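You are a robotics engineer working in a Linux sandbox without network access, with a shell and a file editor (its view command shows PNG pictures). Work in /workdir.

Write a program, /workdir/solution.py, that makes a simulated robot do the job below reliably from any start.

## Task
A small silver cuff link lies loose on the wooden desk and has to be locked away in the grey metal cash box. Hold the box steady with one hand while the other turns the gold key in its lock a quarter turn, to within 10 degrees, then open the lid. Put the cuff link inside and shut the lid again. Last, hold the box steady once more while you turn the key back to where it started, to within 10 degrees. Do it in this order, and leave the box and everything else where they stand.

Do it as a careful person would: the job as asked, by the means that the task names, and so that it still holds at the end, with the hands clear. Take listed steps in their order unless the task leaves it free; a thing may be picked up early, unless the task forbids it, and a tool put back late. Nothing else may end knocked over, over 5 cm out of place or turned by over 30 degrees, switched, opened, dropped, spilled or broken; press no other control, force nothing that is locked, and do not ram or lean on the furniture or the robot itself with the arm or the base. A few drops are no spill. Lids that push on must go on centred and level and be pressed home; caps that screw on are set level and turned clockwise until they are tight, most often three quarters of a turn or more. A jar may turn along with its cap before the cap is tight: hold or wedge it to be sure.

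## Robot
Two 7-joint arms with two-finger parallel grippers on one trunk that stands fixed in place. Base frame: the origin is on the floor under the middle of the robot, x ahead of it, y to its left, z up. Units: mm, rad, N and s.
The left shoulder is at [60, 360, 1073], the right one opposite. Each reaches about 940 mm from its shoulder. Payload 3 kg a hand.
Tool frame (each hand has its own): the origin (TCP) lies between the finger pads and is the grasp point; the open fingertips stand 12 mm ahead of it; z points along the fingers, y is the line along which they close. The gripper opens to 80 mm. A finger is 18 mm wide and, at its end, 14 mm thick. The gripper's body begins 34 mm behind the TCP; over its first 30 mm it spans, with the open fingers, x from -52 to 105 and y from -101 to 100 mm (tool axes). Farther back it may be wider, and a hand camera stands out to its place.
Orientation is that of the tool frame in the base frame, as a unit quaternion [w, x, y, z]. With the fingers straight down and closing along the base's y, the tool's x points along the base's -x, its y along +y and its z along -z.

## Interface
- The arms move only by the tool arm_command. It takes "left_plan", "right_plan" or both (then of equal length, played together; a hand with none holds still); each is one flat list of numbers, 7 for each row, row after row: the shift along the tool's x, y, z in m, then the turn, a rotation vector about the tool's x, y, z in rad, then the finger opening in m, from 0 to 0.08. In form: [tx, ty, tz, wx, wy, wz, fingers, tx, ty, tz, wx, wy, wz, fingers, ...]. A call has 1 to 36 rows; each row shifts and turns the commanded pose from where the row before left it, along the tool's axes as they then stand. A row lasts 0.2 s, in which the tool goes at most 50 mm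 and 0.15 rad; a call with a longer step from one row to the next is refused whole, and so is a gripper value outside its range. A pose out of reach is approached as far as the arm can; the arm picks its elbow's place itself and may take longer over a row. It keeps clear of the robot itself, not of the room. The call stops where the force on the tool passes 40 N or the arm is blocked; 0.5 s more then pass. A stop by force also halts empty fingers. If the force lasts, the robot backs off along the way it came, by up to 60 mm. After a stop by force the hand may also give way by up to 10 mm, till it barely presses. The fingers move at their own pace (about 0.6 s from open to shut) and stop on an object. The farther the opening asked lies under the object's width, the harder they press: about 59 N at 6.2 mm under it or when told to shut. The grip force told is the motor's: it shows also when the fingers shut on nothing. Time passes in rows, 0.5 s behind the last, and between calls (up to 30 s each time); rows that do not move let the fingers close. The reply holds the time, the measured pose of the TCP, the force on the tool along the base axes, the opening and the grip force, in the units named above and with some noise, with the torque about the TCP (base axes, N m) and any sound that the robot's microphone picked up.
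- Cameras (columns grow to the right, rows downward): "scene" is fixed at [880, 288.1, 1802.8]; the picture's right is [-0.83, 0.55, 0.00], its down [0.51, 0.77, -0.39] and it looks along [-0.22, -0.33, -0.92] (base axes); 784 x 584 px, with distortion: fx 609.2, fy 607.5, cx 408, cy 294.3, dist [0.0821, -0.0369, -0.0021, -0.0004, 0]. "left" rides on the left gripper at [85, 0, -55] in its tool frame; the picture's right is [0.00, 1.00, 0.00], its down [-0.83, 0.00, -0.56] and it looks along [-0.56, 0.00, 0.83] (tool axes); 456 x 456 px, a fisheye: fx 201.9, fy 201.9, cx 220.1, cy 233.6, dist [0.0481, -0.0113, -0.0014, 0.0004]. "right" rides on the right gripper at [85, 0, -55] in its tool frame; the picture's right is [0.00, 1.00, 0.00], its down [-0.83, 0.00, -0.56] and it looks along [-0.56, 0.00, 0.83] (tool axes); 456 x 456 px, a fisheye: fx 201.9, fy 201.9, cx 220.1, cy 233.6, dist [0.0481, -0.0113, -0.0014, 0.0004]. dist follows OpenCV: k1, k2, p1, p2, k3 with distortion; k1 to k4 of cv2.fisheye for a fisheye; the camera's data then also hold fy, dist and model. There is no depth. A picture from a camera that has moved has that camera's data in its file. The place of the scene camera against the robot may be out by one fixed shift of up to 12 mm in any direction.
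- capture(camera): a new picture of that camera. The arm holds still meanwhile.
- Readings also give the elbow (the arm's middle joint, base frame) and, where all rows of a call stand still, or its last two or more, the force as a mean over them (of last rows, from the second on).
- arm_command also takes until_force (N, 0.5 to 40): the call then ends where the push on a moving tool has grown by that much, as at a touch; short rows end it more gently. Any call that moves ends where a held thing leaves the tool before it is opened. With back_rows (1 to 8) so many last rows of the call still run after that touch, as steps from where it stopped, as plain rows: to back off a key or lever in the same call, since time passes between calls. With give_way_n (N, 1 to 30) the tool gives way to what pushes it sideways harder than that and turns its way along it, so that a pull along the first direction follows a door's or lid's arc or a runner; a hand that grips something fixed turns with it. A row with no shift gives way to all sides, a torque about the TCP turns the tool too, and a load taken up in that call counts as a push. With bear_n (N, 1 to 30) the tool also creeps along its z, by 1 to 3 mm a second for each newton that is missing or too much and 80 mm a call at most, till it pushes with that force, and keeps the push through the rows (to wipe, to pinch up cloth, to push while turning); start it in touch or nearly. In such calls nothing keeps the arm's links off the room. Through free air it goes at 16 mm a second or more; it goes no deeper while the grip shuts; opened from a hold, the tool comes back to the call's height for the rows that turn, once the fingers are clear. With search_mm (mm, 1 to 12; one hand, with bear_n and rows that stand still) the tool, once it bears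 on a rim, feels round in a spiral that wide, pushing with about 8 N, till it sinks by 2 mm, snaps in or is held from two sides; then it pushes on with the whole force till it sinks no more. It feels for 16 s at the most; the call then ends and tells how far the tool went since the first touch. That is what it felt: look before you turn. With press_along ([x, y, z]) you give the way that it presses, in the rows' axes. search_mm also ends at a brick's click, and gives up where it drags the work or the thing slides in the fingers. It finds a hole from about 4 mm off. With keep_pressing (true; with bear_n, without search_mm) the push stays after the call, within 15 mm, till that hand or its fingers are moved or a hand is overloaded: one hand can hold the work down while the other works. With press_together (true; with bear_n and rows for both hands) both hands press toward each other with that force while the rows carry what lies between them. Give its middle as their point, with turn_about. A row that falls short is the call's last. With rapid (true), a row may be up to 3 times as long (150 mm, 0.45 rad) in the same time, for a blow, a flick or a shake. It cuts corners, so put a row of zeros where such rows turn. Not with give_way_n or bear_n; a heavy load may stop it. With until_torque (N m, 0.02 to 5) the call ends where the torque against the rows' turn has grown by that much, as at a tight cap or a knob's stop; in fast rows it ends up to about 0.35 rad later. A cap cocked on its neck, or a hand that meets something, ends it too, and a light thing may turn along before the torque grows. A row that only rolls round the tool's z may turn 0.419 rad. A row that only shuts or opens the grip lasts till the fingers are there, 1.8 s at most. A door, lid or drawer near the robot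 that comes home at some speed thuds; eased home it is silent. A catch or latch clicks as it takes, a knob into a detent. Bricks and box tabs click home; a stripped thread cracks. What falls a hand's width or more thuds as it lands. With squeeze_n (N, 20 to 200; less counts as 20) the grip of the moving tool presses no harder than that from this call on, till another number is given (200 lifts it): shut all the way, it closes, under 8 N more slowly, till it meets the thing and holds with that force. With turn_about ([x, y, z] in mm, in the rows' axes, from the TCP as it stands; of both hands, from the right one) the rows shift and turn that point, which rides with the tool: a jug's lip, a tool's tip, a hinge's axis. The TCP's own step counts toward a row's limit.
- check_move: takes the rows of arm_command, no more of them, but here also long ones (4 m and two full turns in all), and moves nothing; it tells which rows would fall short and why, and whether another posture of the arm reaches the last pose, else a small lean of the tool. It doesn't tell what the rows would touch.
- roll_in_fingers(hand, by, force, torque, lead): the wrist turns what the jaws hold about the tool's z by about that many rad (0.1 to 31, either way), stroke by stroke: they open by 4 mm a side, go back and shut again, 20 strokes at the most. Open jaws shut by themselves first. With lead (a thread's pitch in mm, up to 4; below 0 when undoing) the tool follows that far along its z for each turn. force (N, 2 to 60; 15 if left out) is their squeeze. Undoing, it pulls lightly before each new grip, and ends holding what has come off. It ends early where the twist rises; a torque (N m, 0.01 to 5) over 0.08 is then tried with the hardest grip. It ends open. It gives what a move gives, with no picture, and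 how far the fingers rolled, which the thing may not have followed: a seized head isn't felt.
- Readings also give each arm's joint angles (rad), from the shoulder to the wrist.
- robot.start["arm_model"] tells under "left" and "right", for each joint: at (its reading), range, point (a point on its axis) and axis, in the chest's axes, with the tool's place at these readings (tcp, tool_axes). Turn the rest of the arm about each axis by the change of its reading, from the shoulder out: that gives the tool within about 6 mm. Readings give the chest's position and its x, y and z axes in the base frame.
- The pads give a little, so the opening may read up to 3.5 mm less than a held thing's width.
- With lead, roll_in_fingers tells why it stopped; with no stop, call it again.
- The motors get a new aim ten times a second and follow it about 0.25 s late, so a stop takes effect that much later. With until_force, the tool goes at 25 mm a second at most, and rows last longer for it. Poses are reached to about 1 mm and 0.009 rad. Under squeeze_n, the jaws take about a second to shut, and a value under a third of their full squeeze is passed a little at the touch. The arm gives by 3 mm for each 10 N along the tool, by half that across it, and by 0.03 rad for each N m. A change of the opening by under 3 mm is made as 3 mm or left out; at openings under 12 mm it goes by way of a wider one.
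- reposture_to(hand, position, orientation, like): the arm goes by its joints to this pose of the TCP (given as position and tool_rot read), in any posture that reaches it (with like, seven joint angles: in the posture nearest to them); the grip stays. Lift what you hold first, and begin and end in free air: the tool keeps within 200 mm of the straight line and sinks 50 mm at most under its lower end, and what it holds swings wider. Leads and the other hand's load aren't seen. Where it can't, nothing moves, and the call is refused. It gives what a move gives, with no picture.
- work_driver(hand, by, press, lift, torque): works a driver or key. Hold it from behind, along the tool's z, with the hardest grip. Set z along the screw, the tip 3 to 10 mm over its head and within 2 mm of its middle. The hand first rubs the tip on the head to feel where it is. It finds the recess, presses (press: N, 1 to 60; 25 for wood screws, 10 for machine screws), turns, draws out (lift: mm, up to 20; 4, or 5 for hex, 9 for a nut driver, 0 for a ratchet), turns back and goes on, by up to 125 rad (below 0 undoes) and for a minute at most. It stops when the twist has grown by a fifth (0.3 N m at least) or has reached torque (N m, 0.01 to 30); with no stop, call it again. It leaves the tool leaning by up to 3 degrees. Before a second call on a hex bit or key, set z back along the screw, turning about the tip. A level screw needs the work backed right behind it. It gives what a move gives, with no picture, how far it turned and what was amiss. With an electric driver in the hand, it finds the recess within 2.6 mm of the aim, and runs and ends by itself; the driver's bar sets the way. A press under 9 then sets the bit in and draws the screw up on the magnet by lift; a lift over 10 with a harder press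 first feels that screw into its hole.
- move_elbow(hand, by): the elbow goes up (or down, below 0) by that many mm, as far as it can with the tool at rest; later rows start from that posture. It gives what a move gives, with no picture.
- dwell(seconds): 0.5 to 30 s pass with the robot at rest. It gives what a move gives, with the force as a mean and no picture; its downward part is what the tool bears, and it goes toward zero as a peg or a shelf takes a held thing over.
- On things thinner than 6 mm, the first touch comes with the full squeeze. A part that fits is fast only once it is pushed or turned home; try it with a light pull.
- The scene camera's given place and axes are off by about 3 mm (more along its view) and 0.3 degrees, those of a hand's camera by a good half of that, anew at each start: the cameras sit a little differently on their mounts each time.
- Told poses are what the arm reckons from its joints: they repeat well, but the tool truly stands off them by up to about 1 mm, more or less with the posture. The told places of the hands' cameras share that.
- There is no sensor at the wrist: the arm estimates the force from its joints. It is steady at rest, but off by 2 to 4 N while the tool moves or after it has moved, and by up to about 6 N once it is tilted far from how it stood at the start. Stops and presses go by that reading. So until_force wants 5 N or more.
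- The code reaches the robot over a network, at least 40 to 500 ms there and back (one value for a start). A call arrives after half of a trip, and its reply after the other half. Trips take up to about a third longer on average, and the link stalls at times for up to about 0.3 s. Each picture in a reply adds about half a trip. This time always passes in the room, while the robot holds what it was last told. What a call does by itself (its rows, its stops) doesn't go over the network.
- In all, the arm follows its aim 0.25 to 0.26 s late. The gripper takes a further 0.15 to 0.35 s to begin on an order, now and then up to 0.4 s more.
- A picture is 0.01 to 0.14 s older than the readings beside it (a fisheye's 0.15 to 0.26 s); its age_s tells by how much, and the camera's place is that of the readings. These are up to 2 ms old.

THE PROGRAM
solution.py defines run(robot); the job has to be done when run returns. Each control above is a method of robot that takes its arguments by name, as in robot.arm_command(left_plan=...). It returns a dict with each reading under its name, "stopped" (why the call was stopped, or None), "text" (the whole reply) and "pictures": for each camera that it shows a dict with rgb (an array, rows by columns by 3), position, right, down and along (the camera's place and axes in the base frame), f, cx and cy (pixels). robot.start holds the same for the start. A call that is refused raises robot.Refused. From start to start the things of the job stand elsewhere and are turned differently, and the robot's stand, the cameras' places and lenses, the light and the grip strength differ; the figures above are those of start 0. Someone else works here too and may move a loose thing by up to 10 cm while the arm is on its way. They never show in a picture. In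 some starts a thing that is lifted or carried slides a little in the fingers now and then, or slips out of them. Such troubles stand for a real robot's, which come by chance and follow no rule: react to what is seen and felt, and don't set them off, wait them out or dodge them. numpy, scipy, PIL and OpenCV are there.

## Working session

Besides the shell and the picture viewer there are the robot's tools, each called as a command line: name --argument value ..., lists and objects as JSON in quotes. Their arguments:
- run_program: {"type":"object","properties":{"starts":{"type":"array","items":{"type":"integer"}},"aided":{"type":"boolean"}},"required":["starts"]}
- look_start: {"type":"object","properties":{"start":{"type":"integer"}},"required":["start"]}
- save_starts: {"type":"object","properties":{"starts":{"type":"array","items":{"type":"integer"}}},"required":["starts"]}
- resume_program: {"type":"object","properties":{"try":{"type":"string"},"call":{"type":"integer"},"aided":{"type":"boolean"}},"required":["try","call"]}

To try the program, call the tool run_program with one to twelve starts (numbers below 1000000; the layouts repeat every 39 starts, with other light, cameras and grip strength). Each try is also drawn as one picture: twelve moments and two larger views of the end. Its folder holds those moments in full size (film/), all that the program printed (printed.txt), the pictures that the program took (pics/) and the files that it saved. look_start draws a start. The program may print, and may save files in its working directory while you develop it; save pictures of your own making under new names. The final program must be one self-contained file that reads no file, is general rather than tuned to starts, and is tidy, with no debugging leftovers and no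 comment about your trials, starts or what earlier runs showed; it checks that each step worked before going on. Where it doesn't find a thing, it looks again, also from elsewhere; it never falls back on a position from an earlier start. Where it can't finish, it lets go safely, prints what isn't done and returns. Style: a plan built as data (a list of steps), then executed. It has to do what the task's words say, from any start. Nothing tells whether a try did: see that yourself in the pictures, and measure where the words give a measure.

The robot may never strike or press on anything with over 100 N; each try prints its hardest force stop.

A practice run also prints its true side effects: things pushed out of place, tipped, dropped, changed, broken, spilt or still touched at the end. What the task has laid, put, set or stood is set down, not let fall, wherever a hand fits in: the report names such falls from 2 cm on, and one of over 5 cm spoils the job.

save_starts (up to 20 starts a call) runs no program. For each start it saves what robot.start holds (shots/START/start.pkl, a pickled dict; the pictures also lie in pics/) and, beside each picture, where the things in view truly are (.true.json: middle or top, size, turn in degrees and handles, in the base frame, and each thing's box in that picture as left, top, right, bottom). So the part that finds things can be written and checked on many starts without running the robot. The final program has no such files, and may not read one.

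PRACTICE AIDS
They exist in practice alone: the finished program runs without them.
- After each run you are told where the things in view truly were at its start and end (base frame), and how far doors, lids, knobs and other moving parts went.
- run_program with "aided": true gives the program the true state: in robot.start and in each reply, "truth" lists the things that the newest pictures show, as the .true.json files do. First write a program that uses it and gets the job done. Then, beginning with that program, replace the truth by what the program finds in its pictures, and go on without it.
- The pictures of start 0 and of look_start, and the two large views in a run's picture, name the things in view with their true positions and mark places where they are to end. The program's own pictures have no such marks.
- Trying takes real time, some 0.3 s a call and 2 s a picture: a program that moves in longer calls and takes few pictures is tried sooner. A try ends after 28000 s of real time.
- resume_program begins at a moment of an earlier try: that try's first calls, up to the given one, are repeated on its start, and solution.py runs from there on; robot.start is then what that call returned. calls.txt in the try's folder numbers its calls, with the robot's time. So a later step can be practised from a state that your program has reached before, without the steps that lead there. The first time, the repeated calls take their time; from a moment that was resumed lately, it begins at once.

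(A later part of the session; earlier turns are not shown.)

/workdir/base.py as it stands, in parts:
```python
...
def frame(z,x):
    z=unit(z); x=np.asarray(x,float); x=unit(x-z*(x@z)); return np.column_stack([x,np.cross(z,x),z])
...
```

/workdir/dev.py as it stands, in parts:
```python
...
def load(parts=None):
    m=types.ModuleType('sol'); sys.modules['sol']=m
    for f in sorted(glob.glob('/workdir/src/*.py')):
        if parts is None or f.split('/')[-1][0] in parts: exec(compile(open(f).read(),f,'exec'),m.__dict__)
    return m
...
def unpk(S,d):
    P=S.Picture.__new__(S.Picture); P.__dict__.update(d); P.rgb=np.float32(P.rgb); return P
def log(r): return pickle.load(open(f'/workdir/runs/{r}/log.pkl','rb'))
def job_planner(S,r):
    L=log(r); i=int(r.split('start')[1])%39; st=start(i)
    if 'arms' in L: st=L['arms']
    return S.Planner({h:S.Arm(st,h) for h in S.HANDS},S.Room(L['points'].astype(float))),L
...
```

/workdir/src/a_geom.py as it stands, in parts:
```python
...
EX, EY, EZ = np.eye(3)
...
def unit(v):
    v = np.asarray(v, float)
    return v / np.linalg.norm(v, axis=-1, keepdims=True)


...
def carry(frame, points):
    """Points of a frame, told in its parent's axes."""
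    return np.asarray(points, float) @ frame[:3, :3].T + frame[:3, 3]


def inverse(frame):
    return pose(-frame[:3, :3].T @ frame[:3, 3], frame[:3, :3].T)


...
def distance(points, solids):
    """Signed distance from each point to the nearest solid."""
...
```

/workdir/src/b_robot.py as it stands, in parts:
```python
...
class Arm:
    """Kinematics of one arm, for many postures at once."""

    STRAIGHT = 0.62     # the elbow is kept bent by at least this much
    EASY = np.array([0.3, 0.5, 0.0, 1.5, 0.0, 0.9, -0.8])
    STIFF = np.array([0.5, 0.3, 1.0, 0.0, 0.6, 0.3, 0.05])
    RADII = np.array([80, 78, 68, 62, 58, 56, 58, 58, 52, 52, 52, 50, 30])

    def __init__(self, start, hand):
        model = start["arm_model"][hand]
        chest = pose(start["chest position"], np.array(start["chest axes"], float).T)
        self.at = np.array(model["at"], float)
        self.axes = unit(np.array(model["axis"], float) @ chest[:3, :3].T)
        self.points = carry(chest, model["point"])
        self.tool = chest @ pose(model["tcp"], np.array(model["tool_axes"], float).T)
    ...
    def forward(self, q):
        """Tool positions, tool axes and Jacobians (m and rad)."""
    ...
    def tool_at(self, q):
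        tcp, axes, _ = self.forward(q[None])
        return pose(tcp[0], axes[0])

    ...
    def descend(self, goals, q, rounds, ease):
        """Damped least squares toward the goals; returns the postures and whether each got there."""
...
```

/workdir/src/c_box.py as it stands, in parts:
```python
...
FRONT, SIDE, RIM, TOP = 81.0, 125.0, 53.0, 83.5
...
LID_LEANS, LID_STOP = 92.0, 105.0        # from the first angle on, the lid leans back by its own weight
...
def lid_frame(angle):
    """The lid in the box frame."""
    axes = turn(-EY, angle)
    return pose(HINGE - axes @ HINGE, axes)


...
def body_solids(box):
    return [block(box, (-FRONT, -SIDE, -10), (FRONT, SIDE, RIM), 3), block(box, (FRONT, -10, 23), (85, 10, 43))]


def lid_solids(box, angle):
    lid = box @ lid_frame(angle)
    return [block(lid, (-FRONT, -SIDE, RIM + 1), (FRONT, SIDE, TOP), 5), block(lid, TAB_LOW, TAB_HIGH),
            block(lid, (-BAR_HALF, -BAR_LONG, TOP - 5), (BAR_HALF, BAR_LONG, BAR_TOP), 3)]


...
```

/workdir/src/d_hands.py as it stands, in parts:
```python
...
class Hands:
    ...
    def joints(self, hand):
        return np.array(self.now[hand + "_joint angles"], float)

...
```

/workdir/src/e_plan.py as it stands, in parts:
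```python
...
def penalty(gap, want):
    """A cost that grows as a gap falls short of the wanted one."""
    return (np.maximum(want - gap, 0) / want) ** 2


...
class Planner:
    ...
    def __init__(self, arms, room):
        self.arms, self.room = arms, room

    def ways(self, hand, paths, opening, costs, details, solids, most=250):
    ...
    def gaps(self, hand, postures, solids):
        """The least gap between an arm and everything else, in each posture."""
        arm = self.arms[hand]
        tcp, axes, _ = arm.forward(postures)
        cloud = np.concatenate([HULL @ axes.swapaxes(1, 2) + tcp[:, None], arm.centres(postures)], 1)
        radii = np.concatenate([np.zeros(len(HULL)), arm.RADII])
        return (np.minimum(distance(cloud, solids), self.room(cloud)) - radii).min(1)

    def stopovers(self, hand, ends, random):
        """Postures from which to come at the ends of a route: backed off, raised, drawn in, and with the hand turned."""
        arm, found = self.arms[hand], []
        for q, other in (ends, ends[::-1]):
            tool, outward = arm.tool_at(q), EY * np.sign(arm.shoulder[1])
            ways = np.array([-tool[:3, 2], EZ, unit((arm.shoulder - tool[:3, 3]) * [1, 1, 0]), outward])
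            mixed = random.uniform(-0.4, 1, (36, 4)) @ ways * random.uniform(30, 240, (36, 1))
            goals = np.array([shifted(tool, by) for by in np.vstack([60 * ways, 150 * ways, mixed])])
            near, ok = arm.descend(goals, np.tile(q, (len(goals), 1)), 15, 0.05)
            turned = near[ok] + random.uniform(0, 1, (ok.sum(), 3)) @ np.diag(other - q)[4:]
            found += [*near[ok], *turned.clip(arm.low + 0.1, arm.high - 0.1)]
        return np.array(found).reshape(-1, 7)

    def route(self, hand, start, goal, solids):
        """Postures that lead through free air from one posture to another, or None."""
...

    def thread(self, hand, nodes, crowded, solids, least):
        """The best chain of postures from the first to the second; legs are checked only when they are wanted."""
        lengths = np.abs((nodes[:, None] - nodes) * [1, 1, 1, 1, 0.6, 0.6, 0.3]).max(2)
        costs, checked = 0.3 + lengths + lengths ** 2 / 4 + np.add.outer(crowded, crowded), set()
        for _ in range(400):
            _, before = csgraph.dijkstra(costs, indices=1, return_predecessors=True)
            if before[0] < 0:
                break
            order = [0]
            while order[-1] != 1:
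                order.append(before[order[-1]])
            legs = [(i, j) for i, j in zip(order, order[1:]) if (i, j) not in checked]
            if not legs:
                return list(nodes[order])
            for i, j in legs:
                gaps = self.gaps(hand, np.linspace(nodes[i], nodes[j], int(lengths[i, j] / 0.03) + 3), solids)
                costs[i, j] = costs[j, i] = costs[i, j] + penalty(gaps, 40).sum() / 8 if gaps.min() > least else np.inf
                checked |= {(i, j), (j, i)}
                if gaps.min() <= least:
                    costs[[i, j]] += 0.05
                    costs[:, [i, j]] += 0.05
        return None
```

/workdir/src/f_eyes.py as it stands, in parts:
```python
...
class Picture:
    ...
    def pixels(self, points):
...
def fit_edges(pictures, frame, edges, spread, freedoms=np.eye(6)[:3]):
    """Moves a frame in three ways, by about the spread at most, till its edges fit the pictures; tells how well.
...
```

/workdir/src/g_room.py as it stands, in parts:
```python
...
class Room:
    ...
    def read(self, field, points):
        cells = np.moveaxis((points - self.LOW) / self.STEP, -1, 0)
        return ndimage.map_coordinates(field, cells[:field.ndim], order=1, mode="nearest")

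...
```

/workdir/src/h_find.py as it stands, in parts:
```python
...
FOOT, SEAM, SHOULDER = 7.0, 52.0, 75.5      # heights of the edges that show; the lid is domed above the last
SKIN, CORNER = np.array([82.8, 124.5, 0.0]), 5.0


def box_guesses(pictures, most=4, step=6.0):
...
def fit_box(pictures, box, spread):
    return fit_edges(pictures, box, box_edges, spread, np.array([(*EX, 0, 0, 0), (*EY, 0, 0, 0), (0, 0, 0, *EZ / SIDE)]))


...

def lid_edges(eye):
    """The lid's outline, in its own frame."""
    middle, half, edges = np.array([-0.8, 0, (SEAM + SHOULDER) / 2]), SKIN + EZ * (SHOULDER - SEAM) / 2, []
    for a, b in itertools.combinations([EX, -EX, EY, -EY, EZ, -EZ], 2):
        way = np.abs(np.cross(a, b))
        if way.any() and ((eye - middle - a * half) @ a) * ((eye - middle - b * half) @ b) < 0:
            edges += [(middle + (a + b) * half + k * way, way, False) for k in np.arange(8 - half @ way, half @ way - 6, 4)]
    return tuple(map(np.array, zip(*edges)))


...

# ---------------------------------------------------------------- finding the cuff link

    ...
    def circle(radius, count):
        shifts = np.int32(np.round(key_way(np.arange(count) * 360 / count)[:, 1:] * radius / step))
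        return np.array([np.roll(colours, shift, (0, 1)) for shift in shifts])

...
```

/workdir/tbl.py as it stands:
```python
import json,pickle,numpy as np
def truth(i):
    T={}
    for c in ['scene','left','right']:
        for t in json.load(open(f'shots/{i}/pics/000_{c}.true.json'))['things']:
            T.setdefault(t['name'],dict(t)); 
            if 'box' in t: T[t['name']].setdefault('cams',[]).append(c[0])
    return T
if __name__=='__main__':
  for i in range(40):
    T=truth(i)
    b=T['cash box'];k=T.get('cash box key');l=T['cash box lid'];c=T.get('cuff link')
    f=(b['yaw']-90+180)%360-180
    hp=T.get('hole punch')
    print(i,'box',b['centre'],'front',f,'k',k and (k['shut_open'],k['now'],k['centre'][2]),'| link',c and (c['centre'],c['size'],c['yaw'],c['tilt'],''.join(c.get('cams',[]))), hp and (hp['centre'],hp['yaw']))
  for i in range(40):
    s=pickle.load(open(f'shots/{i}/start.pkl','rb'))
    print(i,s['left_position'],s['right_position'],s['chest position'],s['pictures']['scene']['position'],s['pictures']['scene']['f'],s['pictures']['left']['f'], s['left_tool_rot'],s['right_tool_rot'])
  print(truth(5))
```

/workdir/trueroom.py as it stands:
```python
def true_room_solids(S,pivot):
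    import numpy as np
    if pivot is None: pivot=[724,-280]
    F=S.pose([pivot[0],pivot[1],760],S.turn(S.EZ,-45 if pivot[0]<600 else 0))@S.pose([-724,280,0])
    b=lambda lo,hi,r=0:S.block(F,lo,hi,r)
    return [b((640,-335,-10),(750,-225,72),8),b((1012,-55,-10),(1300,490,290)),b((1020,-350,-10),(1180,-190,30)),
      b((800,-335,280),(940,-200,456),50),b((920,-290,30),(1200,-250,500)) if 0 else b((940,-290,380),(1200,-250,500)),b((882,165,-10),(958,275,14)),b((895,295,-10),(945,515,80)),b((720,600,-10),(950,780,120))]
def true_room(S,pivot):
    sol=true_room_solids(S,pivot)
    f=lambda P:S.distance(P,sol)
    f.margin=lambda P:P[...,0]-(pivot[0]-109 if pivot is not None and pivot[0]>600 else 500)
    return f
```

```bash
cd /workdir; cat dev.py log.py embed.py p_r.py t_lid.py
```

```text
import glob,pickle,numpy as np,types,sys,time
def load(parts=None):
    m=types.ModuleType('sol'); sys.modules['sol']=m
    for f in sorted(glob.glob('/workdir/src/*.py')):
        if parts is None or f.split('/')[-1][0] in parts: exec(compile(open(f).read(),f,'exec'),m.__dict__)
    return m
from tbl import truth
def start(i): return pickle.load(open(f'/workdir/shots/{i}/start.pkl','rb'))
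def true_box(S,i):
    b=truth(i)['cash box']; return S.pose([*b['centre'][:2],760],S.turn(S.EZ,b['yaw']-90))
from trueroom import *
def planner(S,i):
    st=start(i); return S.Planner({h:S.Arm(st,h) for h in S.HANDS},true_room(S,truth(i).get('hole punch lever',{}).get('pivot')))
def front(i): return round((truth(i)['cash box']['yaw']+90)%360-180)
def shot_tool(S,shot,h):
    c,A,half,r=shot[2][13+16*(h=='right')]; return S.pose(c+11*A[:,2],A)
def calibrated(S,d):
    m={h:S.camera_mount([s[0] for s in d[h]],shot_tool(S,d[h][-1],h)) for h in S.HANDS}
    return (lambda shot,h:S.Picture(shot[0],shot_tool(S,shot,h)@m[h],shot[1])),m
def told(S,p,w=None): return S.Picture(p,S.told_frame(p),w if p['model']=='fisheye' else None)
def unpk(S,d):
    P=S.Picture.__new__(S.Picture); P.__dict__.update(d); P.rgb=np.float32(P.rgb); return P
def log(r): return pickle.load(open(f'/workdir/runs/{r}/log.pkl','rb'))
def job_planner(S,r):
    L=log(r); i=int(r.split('start')[1])%39; st=start(i)
    if 'arms' in L: st=L['arms']
    return S.Planner({h:S.Arm(st,h) for h in S.HANDS},S.Room(L['points'].astype(float))),L
def moves(r,lo=0,hi=9999,least=1.5):
    "calls in which the true box moved or a stop came"
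    last=None
    for n,e in enumerate(log(r)['trace'],1):
        T={t['name']:t for t in e.get('truth',[])}; b=T.get('cash box')
        if b is None or 'left_position' not in e: continue
        p=np.array([*b['centre'][:2],2*b['yaw']]); d=0*p if last is None else p-last; last=p
        if lo<=n<=hi and (np.abs(d).max()>=least or e.get('stopped') and 'limit' in e['stopped']):
            print(n,e['hand'][0],'<'.join(e['who'][:3]),'d',(d/[1,1,2]).astype(int).tolist(),'lid',T.get('cash box lid',{}).get('now'),'F',*[np.round(e[h+'_contact_force']).astype(int).tolist() for h in('left','right')],(e.get('stopped') or '')[:30])
def sweep(S,r,t0=0,t1=9999,below=25):
    P,L=job_planner(S,r); last={}
    for n,e in enumerate(L['trace'],1):
        if 'left_position' not in e: continue
        h=e['hand']; q=np.array(e[h+'_joint angles'])
        if h in last and t0<=e['t']<=t1 and np.abs(q-last[h]).max()>.02:
            Q=np.linspace(last[h],q,25); arm=P.arms[h]; g=P.gaps(h,Q,[]); c=P.room(arm.centres(Q))-arm.RADII; k=np.unravel_index(c.argmin(),c.shape)
            off=0 if e['like'] is None else np.abs(q-e['like']).max()
            if g.min()<below or off>.25: print(n,round(e['t']),h[0],e['who'][1:4:2],f'gap {g.min():.0f} ball{k[1]} {c.min():.0f} at',arm.centres(Q)[k].round(),f'off {off:.2f}',q.round(1),np.round(e[h+'_contact_force']))
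        for h in S.HANDS: last[h]=np.array(e[h+'_joint angles'])
import pickle,time
def T(now): return {t['name']:t for t in now.get('truth',[])}
LOG={'pics':[],'keys':[],'lids':[],'links':[],'inside':[]}; TR={}; J=[]
def tr(job):
    TR.update(T(job.hands.now)); return TR
def tbox(job):
    b=tr(job).get('cash box'); return None if b is None else pose([*b['centre'][:2],760],turn(EZ,b['yaw']-90))
def berr(job):
    t=tbox(job)
    if t is None: return ''
    m=inverse(t)@job.box; e=(m[0,3],m[1,3],np.degrees(np.arctan2(m[1,0],m[0,0])))
    return "(%.0f,%.0f,%.0f)"%e if np.abs(e).max()>2.5 else ''
def tv(job,n): return tr(job).get(n,{}).get('now')
def pk(P): return dict(P.__dict__,rgb=np.uint8(P.rgb))
def say(*a): print(*a,end='|')
def wrap(cls,name,after=None,before=None):
    f=getattr(cls,name)
    def g(s,*a,**k):
        if before: before(s,*a)
        r=f(s,*a,**k)
        if after: after(s,r,*a)
        return r
    setattr(cls,name,g)
def fwrap(name,after):
    f=globals()[name]
    def g(*a):
        r=f(*a); after(r,*a); return r
    globals()[name]=g
def sname(k):
    d=k.detail
    if d.push is None: return f'{k.hand[0]}P{d.rolls[0]}>{d.rolls[1]}={d.end:.0f}'
    return f'{k.hand[0]}{"EOI"[d.kinds[0][0]]}{np.degrees(np.arctan2(d.push[1],d.push[2]))%360:.0f}={d.end:.0f}'
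LAST={}
for n in ('fit_key','fit_box','lid_angle'): fwrap(n,lambda r,*a,n=n:LAST.update({n:(r,a)}))
def a_key(s,r,*a):
    s.hands.rest('left',1); (_,scores,_),(pics,box)=LAST['fit_key']; k=tv(s,'cash box key')
    LOG['keys'].append(dict(pics=[pk(p) for p in pics],box=box,tbox=tbox(s),key=k,fit=LAST['fit_box'][0][1],score=scores.max()))
    say(f"k{r if r is None else round(r)}/{k if k is None else round(k)}"+(f" s{scores.max():.2f}" if r is None or scores.max()<.43 else '')+(berr(s) if r is not None else ''))
def a_lid(s,r,*a):
    s.hands.rest('left',1); LOG['lids'].append(dict(pics=[pk(p) for p in LAST['lid_angle'][1][0]],box=s.box,lid=tv(s,'cash box lid'))); say(f"lid{r:.0f}/{tv(s,'cash box lid')}"+berr(s))
def lerr(s,p):
    c=tr(s).get('cuff link',{}).get('centre'); return '%.0f,%.0f'%tuple(p[:2]-(c[:2] if c else 0))
def a_spots(s,r,pics,centre,half,step):
    s.hands.rest('left',1); LOG['links'].append(dict(pics=[pk(p) for p in pics],box=s.box,centre=centre,half=half,step=step,true=tr(s).get('cuff link')))
    say(f'L{len(pics)}',*[f'{100*x[0]:.0f}@{lerr(s,x[1])}' for x in r[:1]],*[f'{100*x[0]:.0f}' for x in r[1:2]])
wrap(Job,'read_key',a_key); wrap(Job,'read_lid',a_lid); wrap(Job,'spots',a_spots)
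wrap(Job,'pinch',before=lambda s,w:say(sname(w))); wrap(Job,'press',before=lambda s,w,_:say(sname(w)))
wrap(Job,'steady',before=lambda s,w:say('h'))
wrap(Job,'put_link',lambda s,r:LOG['inside'].append(dict(pic=pk(s.picture(s.place.hand)),box=s.box,true=(s.hands.rest('left',1),tr(s).get('cuff link'))[1])))
wrap(Hands,'grip',lambda s,r,h,o:o==0 and say(f'w{r:.0f}'))
_room=Room.__init__
def _ri(s,p): LOG['points']=np.float32(p); _room(s,p)
Room.__init__=_ri
wrap(Planner,'lid_and_link',lambda s,r,*a:r[0] and say(f"{r[0].hand[0]}{'H' if r[0].detail.width<20 else 'T'}{r[1]:.0f} {r[2].hand[0]}"))
wrap(Job,'haul',before=lambda s,r:say(f"top{r.path[:,2,3].max()-760:.0f}"))
_att=attempt
def attempt(job,step):
    try: return _att(job,step) if step.what not in SKIP else True
    finally:
        LOG['job']={k:v for k,v in job.__dict__.items() if k in ('box','mounts','scene_shift','key','lid','link')}; LOG['truth']=dict(TR)
        say(f"[{job.hands.now['t']:.0f}s]") if step.what in ('turn the key a quarter turn','shut the lid','clear the hands') else 0; pickle.dump(LOG,open('log.pkl','wb'))
SKIP=[]
LOG['trace']=[]; LOG['routes']=[]
class Spy:
    def __init__(s,r): s.r=r
    def __getattr__(s,n):
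        f=getattr(s.r,n)
        if n not in('arm_command','reposture_to','capture'): return f
        def g(**k):
            import sys
            o=f(**k); who=[]; fr=sys._getframe(1)
            while fr:
                if fr.f_code.co_name not in('g','send','<genexpr>','<listcomp>'): who.append(fr.f_code.co_name)
                fr=fr.f_back
            LOG['trace'].append(dict(call=n,who=who[:4],hand=k.get('hand') or k.get('camera') or ('left' if 'left_plan' in k else 'right'),like=k.get('like'),**{a:b for a,b in o.items() if a not in('pictures','text')}))
            return o
        return g
_ji=Job.__init__
def _jinit(s,robot): _ji(s,Spy(robot)); LOG['arms']={k:v for k,v in robot.start.items() if k!='pictures'}
Job.__init__=_jinit
wrap(Planner,'route',lambda s,r,*a:r is None and LOG['routes'].append(a))
LOG['arms']=None
import sys,pickle,base64,zlib,numpy as np
L=pickle.load(open(f'/workdir/runs/{sys.argv[1]}/log.pkl','rb'))
p=L['points']; p=np.int16(p[(p[:,2]>780)&(p[:,0]<1350)&(p[:,2]<1500)].round())
j={k:(v.tolist() if isinstance(v,np.ndarray) else {a:b.tolist() for a,b in v.items()} if isinstance(v,dict) else float(v)) for k,v in L['job'].items()}
open('emb.py','w').write(f'''import base64,zlib
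def restore(robot):
    job=Job(robot); j={j!r}
    job.box=np.array(j['box']); job.mounts={{k:np.array(v) for k,v in j['mounts'].items()}}; job.scene_shift=np.array(j['scene_shift']); job.key=j['key']; job.lid=j['lid']
    job.planner.room=Room(np.frombuffer(zlib.decompress(base64.b64decode("{base64.b64encode(zlib.compress(p.tobytes())).decode()}")),np.int16).reshape(-1,3).astype(float))
    return job
''')
def run(robot):
    job=restore(robot); H=job.hands; job.lid=0; h='right'
    def st(tag):
        b=tr(job)['cash box']; B=tbox(job); print(tag,(inverse(job.box)@B)[:2,3].round(),b['centre'][2],b.get('tilt'),'lid',tv(job,'cash box lid'),'F',((H.force(h)-zero)@B[:3,:3]).round(),'w',round(H.width(h)),end=' | ')
    H.rest(h); zero=H.force(h); job.box=tbox(job); B=job.box; home=H.tool(h)
    def tab(pitch,x,z,y=23): 
        A=turn(-EY,pitch)@pointing(-EX,(inverse(B)@home)[:3,0]); pad=np.array([0,-np.sign(A[2,1])*40,12]); return B@pose(np.array([x,y,z])-A@pad,A)
    for pitch in (27,15):
        print('\npitch',pitch)
        H.move(h,[tab(pitch,95,48)],6); H.move(h,[tab(pitch,84,48)],3); st('in')
        for z in (53,56,59,62,66,72):
            H.move(h,[tab(pitch,84,z)],2); st(z)
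        H.move(h,[tab(pitch,85,48),tab(pitch,110,55)],3); job.box=B=tbox(job)
    print('\npinch')
    def pin(a,pitch):
        A=turn(-EY,pitch)@pointing(-EX,EZ*np.sign((inverse(B)@home)[1,0]+1e-9)*0+EZ); return B@pose(carry(lid_frame(a),(86.5,0,60.5))-8*A[:,2],A)
    H.move(h,[shifted(H.tool(h),80*EZ+30*B[:3,0])],10)
    job.travel(h,pin(0,30)@pose(-50*EZ)); H.move(h,[pin(0,30)@pose(-4*EZ)],5); zero=H.force(h); H.move(h,[pin(0,30)@pose(-1.5*EZ)],2); st('at')
    H.grip(h,0,squeeze_n=25); H.rest(h); st('grip')
    for a in (4,10,25,45,67,45,20,0):
        H.move(h,[pin(a,30)@pose(-1.5*EZ)],5); st(a)
from dev import *
S=load()
for i in map(int,sys.argv[1:]):
    P=planner(S,i); B=true_box(S,i); t=time.time(); out=f'{i} f{front(i)}'; c=np.array([*truth(i)['cuff link']['centre'][:2],760.])
    w,a,p,s=P.lid_and_link(B,[c])
    if not w:
        w,a,p,s=P.lid_and_link(B,[np.array([670,y,760.]) for y in (200,270,340,410)]); out+=' moved'
    if w:
        h=P.carry_link(p,s,B,S.box_solids(B,a)+(P.occupied(w,[-1]) if a<100 else []))
        out+=f' {w.hand[0]}{"H" if w.detail.width<20 else "T"}{a:.0f}c{w.cost:.0f} {p.hand[0]}{p.cost:.0f} h{h.cost:.0f} top{h.path[:,2,3].max()-760:.0f}'
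    print(out,f'{time.time()-t:.0f}s',end=' | ',flush=True)
```

```bash
cd /workdir; cat > t_tmp.py <<'E'
from dev import *
import cv2,os
S=load()
ims=[];n=0
for r in sorted(os.listdir('runs')):
    if not os.path.exists(f'runs/{r}/log.pkl'): continue
    L=log(r)
    for e in L.get('inside',[]):
        P=unpk(S,e['pic']); im=np.uint8(P.rgb).copy(); t=e['true']
        if t:
            u,v=P.pixels(np.array(t['centre'],float)); cv2.circle(im,(int(u),int(v)),22,(255,0,0),1)
        cv2.putText(im,r,(5,20),0,.6,(255,255,0),2); ims.append(im)
    print(r,len(L.get('lids',[])),len(L.get('inside',[])),len(L.get('routes',[])),end=' | ')
while len(ims)%3: ims.append(0*ims[0])
cv2.imwrite('v/inside.png',np.vstack([np.hstack(ims[i:i+3]) for i in range(0,len(ims),3)])[...,::-1])
E
python3 t_tmp.py
```

```text
024_start0 2 0 0 | 024_start4 2 0 0 | 027_start1 2 0 0 | 027_start2 1 0 0 | 027_start4 0 0 0 | 027_start7 4 0 0 | 028_start11 2 0 0 | 028_start18 2 0 0 | 028_start2 0 0 0 | 028_start25 4 0 0 | 028_start32 4 0 0 | 028_start4 6 0 0 | 028_start6 0 0 0 | 028_start7 2 0 0 | 029_start4 3 0 0 | 029_start6 2 0 6 | Traceback (most recent call last):
  File "/workdir/t_tmp.py", line 15, in <module>
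    cv2.imwrite('v/inside.png',np.vstack([np.hstack(ims[i:i+3]) for i in range(0,len(ims),3)])[...,::-1])
                               ~~~~~~~~~^^^^^^^^^^^^^^^^^^^^^^^^^^^^^^^^^^^^^^^^^^^^^^^^^^^^^^
    return _nx.concatenate(arrs, 0, dtype=dtype, casting=casting)
           ~~~~~~~~~~~~~~~^^^^^^^^^^^^^^^^^^^^^^^^^^^^^^^^^^^^^^^
ValueError: need at least one array to concatenate
```

```bash
cd /workdir; python3 - <<'E'
import re
p='src/h_find.py'; s=open(p).read()
a=s.index('def lid_edges(eye):'); b=s.index('# ---------------------------------------------------------------- finding the cuff link')
s=s[:a]+'''def silhouette(frame, low, high, eye):
    """The outline of a slice of the box between two heights, as an eye sees it: points and directions."""
    middle, half = np.array([-0.8, 0, (low + high) / 2]), SKIN + EZ * (high - low) / 2
    eye, edges = carry(inverse(frame), eye) - middle, []
    for a, b in itertools.combinations([EX, -EX, EY, -EY, EZ, -EZ], 2):
        way = np.abs(np.cross(a, b))
        if way.any() and ((eye - a * half) @ a) * ((eye - b * half) @ b) < 0:
            edges += [((a + b) * half + k * way, way) for k in np.arange(8 - half @ way, half @ way - 6, 4)]
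    points, ways = map(np.array, zip(*edges))
    return carry(frame, middle + points), ways @ frame[:3, :3].T


def open_box_edges(angle, eye):
    """The outlines of the body and of the raised lid, each where the other does not hide it."""
    here = np.eye(4)
    parts = [(silhouette(here, FOOT, SEAM, eye), lid_solids(here, angle)),
             (silhouette(lid_frame(angle), SEAM, SHOULDER, eye), body_solids(here))]
    edges = []
    for (points, ways), solids in parts:
        rays = points + np.arange(0, 260, 10)[:, None, None] * unit(eye - points)
        shown = distance(rays, solids[:1]).min(0) > 4
        edges.append(np.hstack([points, ways])[shown])
    edges = np.vstack(edges)
    return edges[:, :3], edges[:, 3:], np.zeros(len(edges), bool)


def fit_lid(pictures, box, spread=16):
    """How far the lid stands open, the box's pose, and how well they fit."""
    angles = np.arange(0, LID_STOP + 4, 3)
    fits = [fit_edges(pictures, box, functools.partial(open_box_edges, angle) if angle else box_edges, spread, SLIDING)
            for angle in angles]
    best = np.argmax([score for _, score in fits])
    return angles[best], *fits[best]


'''+s[b:]
s=s.replace('''    return fit_edges(pictures, box, box_edges, spread, np.array([(*EX, 0, 0, 0), (*EY, 0, 0, 0), (0, 0, 0, *EZ / SIDE)]))''','''    return fit_edges(pictures, box, box_edges, spread, SLIDING)''')
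s=s.replace('''SKIN, CORNER = np.array([82.8, 124.5, 0.0]), 5.0
''','''SKIN, CORNER = np.array([82.8, 124.5, 0.0]), 5.0
SLIDING = np.array([(*EX, 0, 0, 0), (*EY, 0, 0, 0), (0, 0, 0, *EZ / SIDE)])     # the ways a box moves on the desk
''')
open(p,'w').write(s)
E
cat > t_lidv.py <<'E'
from dev import *
import cv2,os
S=load(); ims=[]
for r in sys.argv[1:] or sorted(os.listdir('runs')):
    if not os.path.exists(f'runs/{r}/log.pkl'): continue
    L=log(r)
    for e in L.get('lids',[]):
        pics=[unpk(S,p) for p in e['pics']]; t=time.time(); a,B,f=S.fit_lid(pics,e['box']); m=S.inverse(e['box'])@B
        print(r,f"{a}/{e['lid']} f{f:.2f} d({m[0,3]:.0f},{m[1,3]:.0f},{np.degrees(m[1,0]):.0f})",end=' | ')
print(time.time()-t)
E
python3 t_lidv.py
```

```text
024_start0 105.0/105.0 f0.58 d(-2,1,1) | 024_start0 0.0/-0.0 f0.47 d(0,-2,-1) | 024_start4 105.0/105.0 f0.62 d(-5,-10,-9) | 024_start4 105.0/105.0 f0.61 d(-5,-10,-9) | 027_start1 96.0/105.0 f0.52 d(-1,1,-1) | 027_start1 3.0/-0.0 f0.49 d(2,4,0) | 027_start2 78.0/76.6 f0.45 d(-7,-1,-2) | 027_start7 96.0/105.0 f0.57 d(-3,-4,1) | 027_start7 96.0/105.0 f0.57 d(-3,-4,1) | 027_start7 96.0/105.0 f0.57 d(-3,-4,1) | 027_start7 96.0/105.0 f0.57 d(-3,-4,1) | 028_start11 66.0/66.1 f0.48 d(-5,-1,0) | 028_start11 3.0/-0.0 f0.41 d(-0,8,-0) | 028_start18 0.0/-0.0 f0.57 d(1,-2,-0) | 028_start18 0.0/-0.0 f0.57 d(1,-2,-1) | 028_start25 63.0/64.3 f0.57 d(-20,1,0) | 028_start25 3.0/-0.0 f0.49 d(-15,4,1) | 028_start25 3.0/-0.0 f0.49 d(-15,4,1) | 028_start25 3.0/-0.0 f0.48 d(-15,-5,1) | 028_start32 105.0/105.0 f0.56 d(-18,6,-5) | 028_start32 3.0/-0.0 f0.44 d(-17,19,0) | 028_start32 0.0/-0.0 f0.41 d(-16,23,1) | 028_start32 3.0/-0.0 f0.44 d(-17,19,-0) | 028_start4 3.0/-0.0 f0.42 d(-23,7,5) | 028_start4 9.0/-0.0 f0.25 d(-18,-1,11) | 028_start4 12.0/-0.0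 f0.30 d(-22,-9,11) | 028_start4 6.0/-0.0 f0.26 d(-20,-1,10) | 028_start4 12.0/-0.0 f0.30 d(-22,-8,11) | 028_start4 9.0/-0.0 f0.25 d(-22,-3,11) | 028_start7 96.0/105.0 f0.57 d(-3,-3,1) | 028_start7 3.0/-0.0 f0.53 d(-3,-1,1) | 029_start4 0.0/-0.0 f0.44 d(-23,3,7) | 029_start4 0.0/-0.0 f0.52 d(-22,1,5) | 029_start4 0.0/-0.0 f0.44 d(-22,1,6) | 029_start6 96.0/105.0 f0.45 d(1,-5,-0) | 029_start6 6.0/-0.0 f0.38 d(6,-22,-0) | 14.637230396270752
```

```bash
cd /workdir; cat > t_route.py <<'E'
from dev import *
S=load()
for r in sys.argv[1:]:
    P,L=job_planner(S,r)
    for hand,a,b,solids in L['routes']:
        t=time.time(); R=P.route(hand,a,b,solids); arm=P.arms[hand]
        g=P.gaps(hand,np.array([a,b]),solids)
        print(hand,a.round(1),b.round(1),arm.tool_at(b)[:3,3].round(),g.round(),None if R is None else (len(R),round(float(P.gaps(hand,np.vstack([np.linspace(p,q,30) for p,q in zip(R,R[1:])]),solids).min()))),f'{time.time()-t:.1f}s')
E
python3 t_route.py 029_start6; cat trueroom.py
```

```text
right [0.1 1.2 0.2 0.9 0.6 1.4 1.7] [-0.   0.7  0.3  1.7  1.   0.6 -0.6] [ 760. -124.  876.] [24. 23.] (4, 19) 0.6s
left [ 0.5  0.8 -0.1  1.4  0.1  0.9  1.5] [-0.5  1.   0.5  1.5  1.2  1.4 -0.8] [745. 244. 899.] [29. 17.] (4, 17) 1.0s
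right [ 0.1 -0.7 -0.   2.5 -0.   1.3  0.1] [ 0.1  1.2  0.3  0.9  0.4  1.4 -1.4] [747. -69. 829.] [288.  18.] None 10.4s
right [ 0.1 -0.7 -0.   2.5 -0.   1.3  0.1] [ 0.1  1.2  0.3  0.9  0.4  1.4 -1.4] [746. -70. 829.] [287.  17.] None 10.0s
right [ 0.1  0.7  0.3  1.6  0.3  0.6 -2.4] [ 0.1  1.2  0.3  0.9  0.4  1.4 -1.4] [746. -69. 829.] [27. 18.] (4, 14) 2.2s
right [ 0.1 -0.7 -0.   2.5 -0.   1.3  0.1] [ 0.1  1.1  0.2  1.1  0.5  1.2 -1.5] [743. -69. 831.] [289.  18.] (3, 12) 5.7s
def true_room_solids(S,pivot):
    import numpy as np
    if pivot is None: pivot=[724,-280]
    F=S.pose([pivot[0],pivot[1],760],S.turn(S.EZ,-45 if pivot[0]<600 else 0))@S.pose([-724,280,0])
    b=lambda lo,hi,r=0:S.block(F,lo,hi,r)
    return [b((640,-335,-10),(750,-225,72),8),b((1012,-55,-10),(1300,490,290)),b((1020,-350,-10),(1180,-190,30)),
      b((800,-335,280),(940,-200,456),50),b((920,-290,30),(1200,-250,500)) if 0 else b((940,-290,380),(1200,-250,500)),b((882,165,-10),(958,275,14)),b((895,295,-10),(945,515,80)),b((720,600,-10),(950,780,120))]
def true_room(S,pivot):
    sol=true_room_solids(S,pivot)
    f=lambda P:S.distance(P,sol)
    f.margin=lambda P:P[...,0]-(pivot[0]-109 if pivot is not None and pivot[0]>600 else 500)
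    return f
```

```bash
cd /workdir; python3 - <<'E'
p='src/e_plan.py'; s=open(p).read()
a=s.index('    def stopovers(self'); b=s.index('    def thread(self')
s=s[:a]+'''    def sprout(self, hand, tree, rival, solids, least, random, count=48):
        """New postures that short free legs lead to from those of a tree: shifts of the tool, and turns of the joints."""
        arm = self.arms[hand]
        aims = np.where(random.random((count, 7)) < 0.5, rival[random.integers(len(rival), size=count)],
                        random.uniform(arm.low + 0.1, arm.high - 0.1, (count, 7)))
        roots = tree[np.abs((aims[:, None] - tree) * arm.SWEEP).sum(2).argmin(1)]
        roots[::2] = tree[random.integers(len(tree), size=count // 2)]
        tcp, axes, _ = arm.forward(roots[::2])
        shifts = random.normal(size=tcp.shape) + random.random((len(tcp), 1)) * (EZ - EX - axes[..., 2])
        aims[::2] = arm.descend(np.array(list(map(pose, tcp + 90 * unit(shifts), axes))), roots[::2], 8, 0)[0]
        steps = (aims - roots) / np.maximum(np.abs((aims - roots) * arm.SWEEP).max(1, keepdims=True) / 0.36, 1)
        legs = roots[:, None] + steps[:, None] * np.arange(1, 13)[:, None] / 12
        free = np.cumprod(self.gaps(hand, legs.reshape(-1, 7), solids).reshape(count, -1) > least + 1, 1).sum(1)
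        return legs[np.arange(count), free - 1][free > 3]

    def route(self, hand, start, goal, solids):
        """Postures that lead through free air from one posture to another, or None. Trees grow from both ends."""
        ends, random = np.array([start, goal]), np.random.default_rng(0)
        trees, at_ends = [ends[:1], ends[1:]], self.gaps(hand, ends, solids).min()
        for wanted in (25, 18, 16, 14, 12, 10, 8, 6):
            least = min(wanted, at_ends - 2)
            nodes = np.vstack([ends, trees[0][1:], trees[1][1:]])
            found = self.thread(hand, nodes, penalty(self.gaps(hand, nodes, solids), 60), solids, least)
            if found:
                return found
            for _ in range(3):
                trees = [np.vstack([a, self.sprout(hand, a, b, solids, least, random)]) for a, b in (trees, trees[::-1])]
        return None

'''+s[b:]
s=s.replace("lengths = np.abs((nodes[:, None] - nodes) * [1, 1, 1, 1, 0.6, 0.6, 0.3]).max(2)","lengths = np.abs((nodes[:, None] - nodes) * Arm.SWEEP).max(2)")
open(p,'w').write(s)
p='src/b_robot.py'; s=open(p).read()
s=s.replace("    RADII = np.array([80","    SWEEP = np.array([1, 1, 1, 1, 0.6, 0.6, 0.3])      # how far the hand moves with each joint, roughly\n    RADII = np.array([80")
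open(p,'w').write(s)
E
python3 t_route.py 029_start6
```

```text
right [0.1 1.2 0.2 0.9 0.6 1.4 1.7] [-0.   0.7  0.3  1.7  1.   0.6 -0.6] [ 760. -124.  876.] [24. 23.] (4, 18) 1.4s
left [ 0.5  0.8 -0.1  1.4  0.1  0.9  1.5] [-0.5  1.   0.5  1.5  1.2  1.4 -0.8] [745. 244. 899.] [29. 17.] (4, 17) 0.7s
right [ 0.1 -0.7 -0.   2.5 -0.   1.3  0.1] [ 0.1  1.2  0.3  0.9  0.4  1.4 -1.4] [747. -69. 829.] [288.  18.] None 43.3s
right [ 0.1 -0.7 -0.   2.5 -0.   1.3  0.1] [ 0.1  1.2  0.3  0.9  0.4  1.4 -1.4] [746. -70. 829.] [287.  17.] None 47.7s
right [ 0.1  0.7  0.3  1.6  0.3  0.6 -2.4] [ 0.1  1.2  0.3  0.9  0.4  1.4 -1.4] [746. -69. 829.] [27. 18.] (3, 17) 6.0s
right [ 0.1 -0.7 -0.   2.5 -0.   1.3  0.1] [ 0.1  1.1  0.2  1.1  0.5  1.2 -1.5] [743. -69. 831.] [289.  18.] None 35.3s
```

```bash
cd /workdir; python3 - <<'E'
p='src/e_plan.py'; s=open(p).read()
a=s.index('    def sprout(self'); b=s.index('    def thread(self')
s=s[:a]+'''    def advance(self, hand, roots, aims, solids, least):
        """How far each posture gets toward its aim in a short free leg."""
        steps = (aims - roots) / np.maximum(np.abs((aims - roots) * Arm.SWEEP).max(1, keepdims=True) / 0.3, 1)
        legs = roots[:, None] + steps[:, None] * np.arange(11)[:, None] / 10
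        free = self.gaps(hand, legs[:, 1:].reshape(-1, 7), solids).reshape(len(roots), -1) > least
        return legs[np.arange(len(roots)), np.cumprod(free, 1).sum(1)]

    def explore(self, hand, ends, solids, least, count=24):
        """A chain of free legs between two postures, or None: a tree grows from each till they meet."""
        arm, random = self.arms[hand], np.random.default_rng(len(self.shunned))
        trees = [[[q]] for q in ends]
        for side in [1, 0] * 25:
            tips = [np.array([chain[-1] for chain in tree]) for tree in trees]
            picks = (len(tips[side]) * random.random(count) ** 0.5).astype(int)
            tcp, axes, _ = arm.forward(tips[side][picks])
            shifts = random.normal(size=tcp.shape) + random.random((count, 1)) * (EZ - EX - axes[..., 2])
            aims = arm.descend(np.array(list(map(pose, tcp + 90 * unit(shifts), axes))), tips[side][picks], 7, 0)[0]
            aims[::2] = (tips[side][picks] + random.normal(size=aims.shape) / 3 / arm.SWEEP)[::2]
            chains, aims = [trees[side][i] for i in picks], aims.clip(arm.low + 0.06, arm.high - 0.06)
            rivals = None
            while chains:
                roots = np.array([chain[-1] for chain in chains])
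                reached = self.advance(hand, roots, aims, solids, least)
                moved = np.flatnonzero(np.abs(reached - roots).max(1) > 0.08)
                for i in np.flatnonzero((np.abs(reached - aims).max(1) < 1e-6) & (rivals is not None)):
                    return (chains[i] + trees[1 - side][rivals[i]][::-1])[::1 - 2 * side]
                chains = [chains[i] + [reached[i]] for i in moved]
                trees[side] += chains
                rivals = np.abs((reached[moved, None] - tips[1 - side]) * arm.SWEEP).sum(2).argmin(1)
                aims = tips[1 - side][rivals]
        return None

    def route(self, hand, start, goal, solids):
        """Postures that lead through free air from one posture to another, or None."""
        ends = np.array([start, goal])
        at_ends = self.gaps(hand, ends, solids).min()
        for wanted in (16, 8):
            least = min(wanted, at_ends - 2)
            chain = self.explore(hand, ends, solids, least)
            if chain:
                nodes = np.array([start, goal, *chain[1:-1]])
                return self.thread(hand, nodes, penalty(self.gaps(hand, nodes, solids), 60), solids, least - 1) or chain
        return None

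'''+s[b:]
s=s.replace("self.arms, self.room = arms, room","self.arms, self.room = arms, room\n        self.shunned = []       # (hand, posture) to which no free way was found")
open(p,'w').write(s)
E
python3 t_route.py 029_start6
```

```text
right [0.1 1.2 0.2 0.9 0.6 1.4 1.7] [-0.   0.7  0.3  1.7  1.   0.6 -0.6] [ 760. -124.  876.] [24. 23.] (2, 17) 0.1s
left [ 0.5  0.8 -0.1  1.4  0.1  0.9  1.5] [-0.5  1.   0.5  1.5  1.2  1.4 -0.8] [745. 244. 899.] [29. 17.] (4, 17) 0.2s
right [ 0.1 -0.7 -0.   2.5 -0.   1.3  0.1] [ 0.1  1.2  0.3  0.9  0.4  1.4 -1.4] [747. -69. 829.] [288.  18.] (5, 15) 1.5s
right [ 0.1 -0.7 -0.   2.5 -0.   1.3  0.1] [ 0.1  1.2  0.3  0.9  0.4  1.4 -1.4] [746. -70. 829.] [287.  17.] (6, 16) 0.4s
right [ 0.1  0.7  0.3  1.6  0.3  0.6 -2.4] [ 0.1  1.2  0.3  0.9  0.4  1.4 -1.4] [746. -69. 829.] [27. 18.] (5, 17) 0.3s
right [ 0.1 -0.7 -0.   2.5 -0.   1.3  0.1] [ 0.1  1.1  0.2  1.1  0.5  1.2 -1.5] [743. -69. 831.] [289.  18.] (4, 15) 0.4s
```

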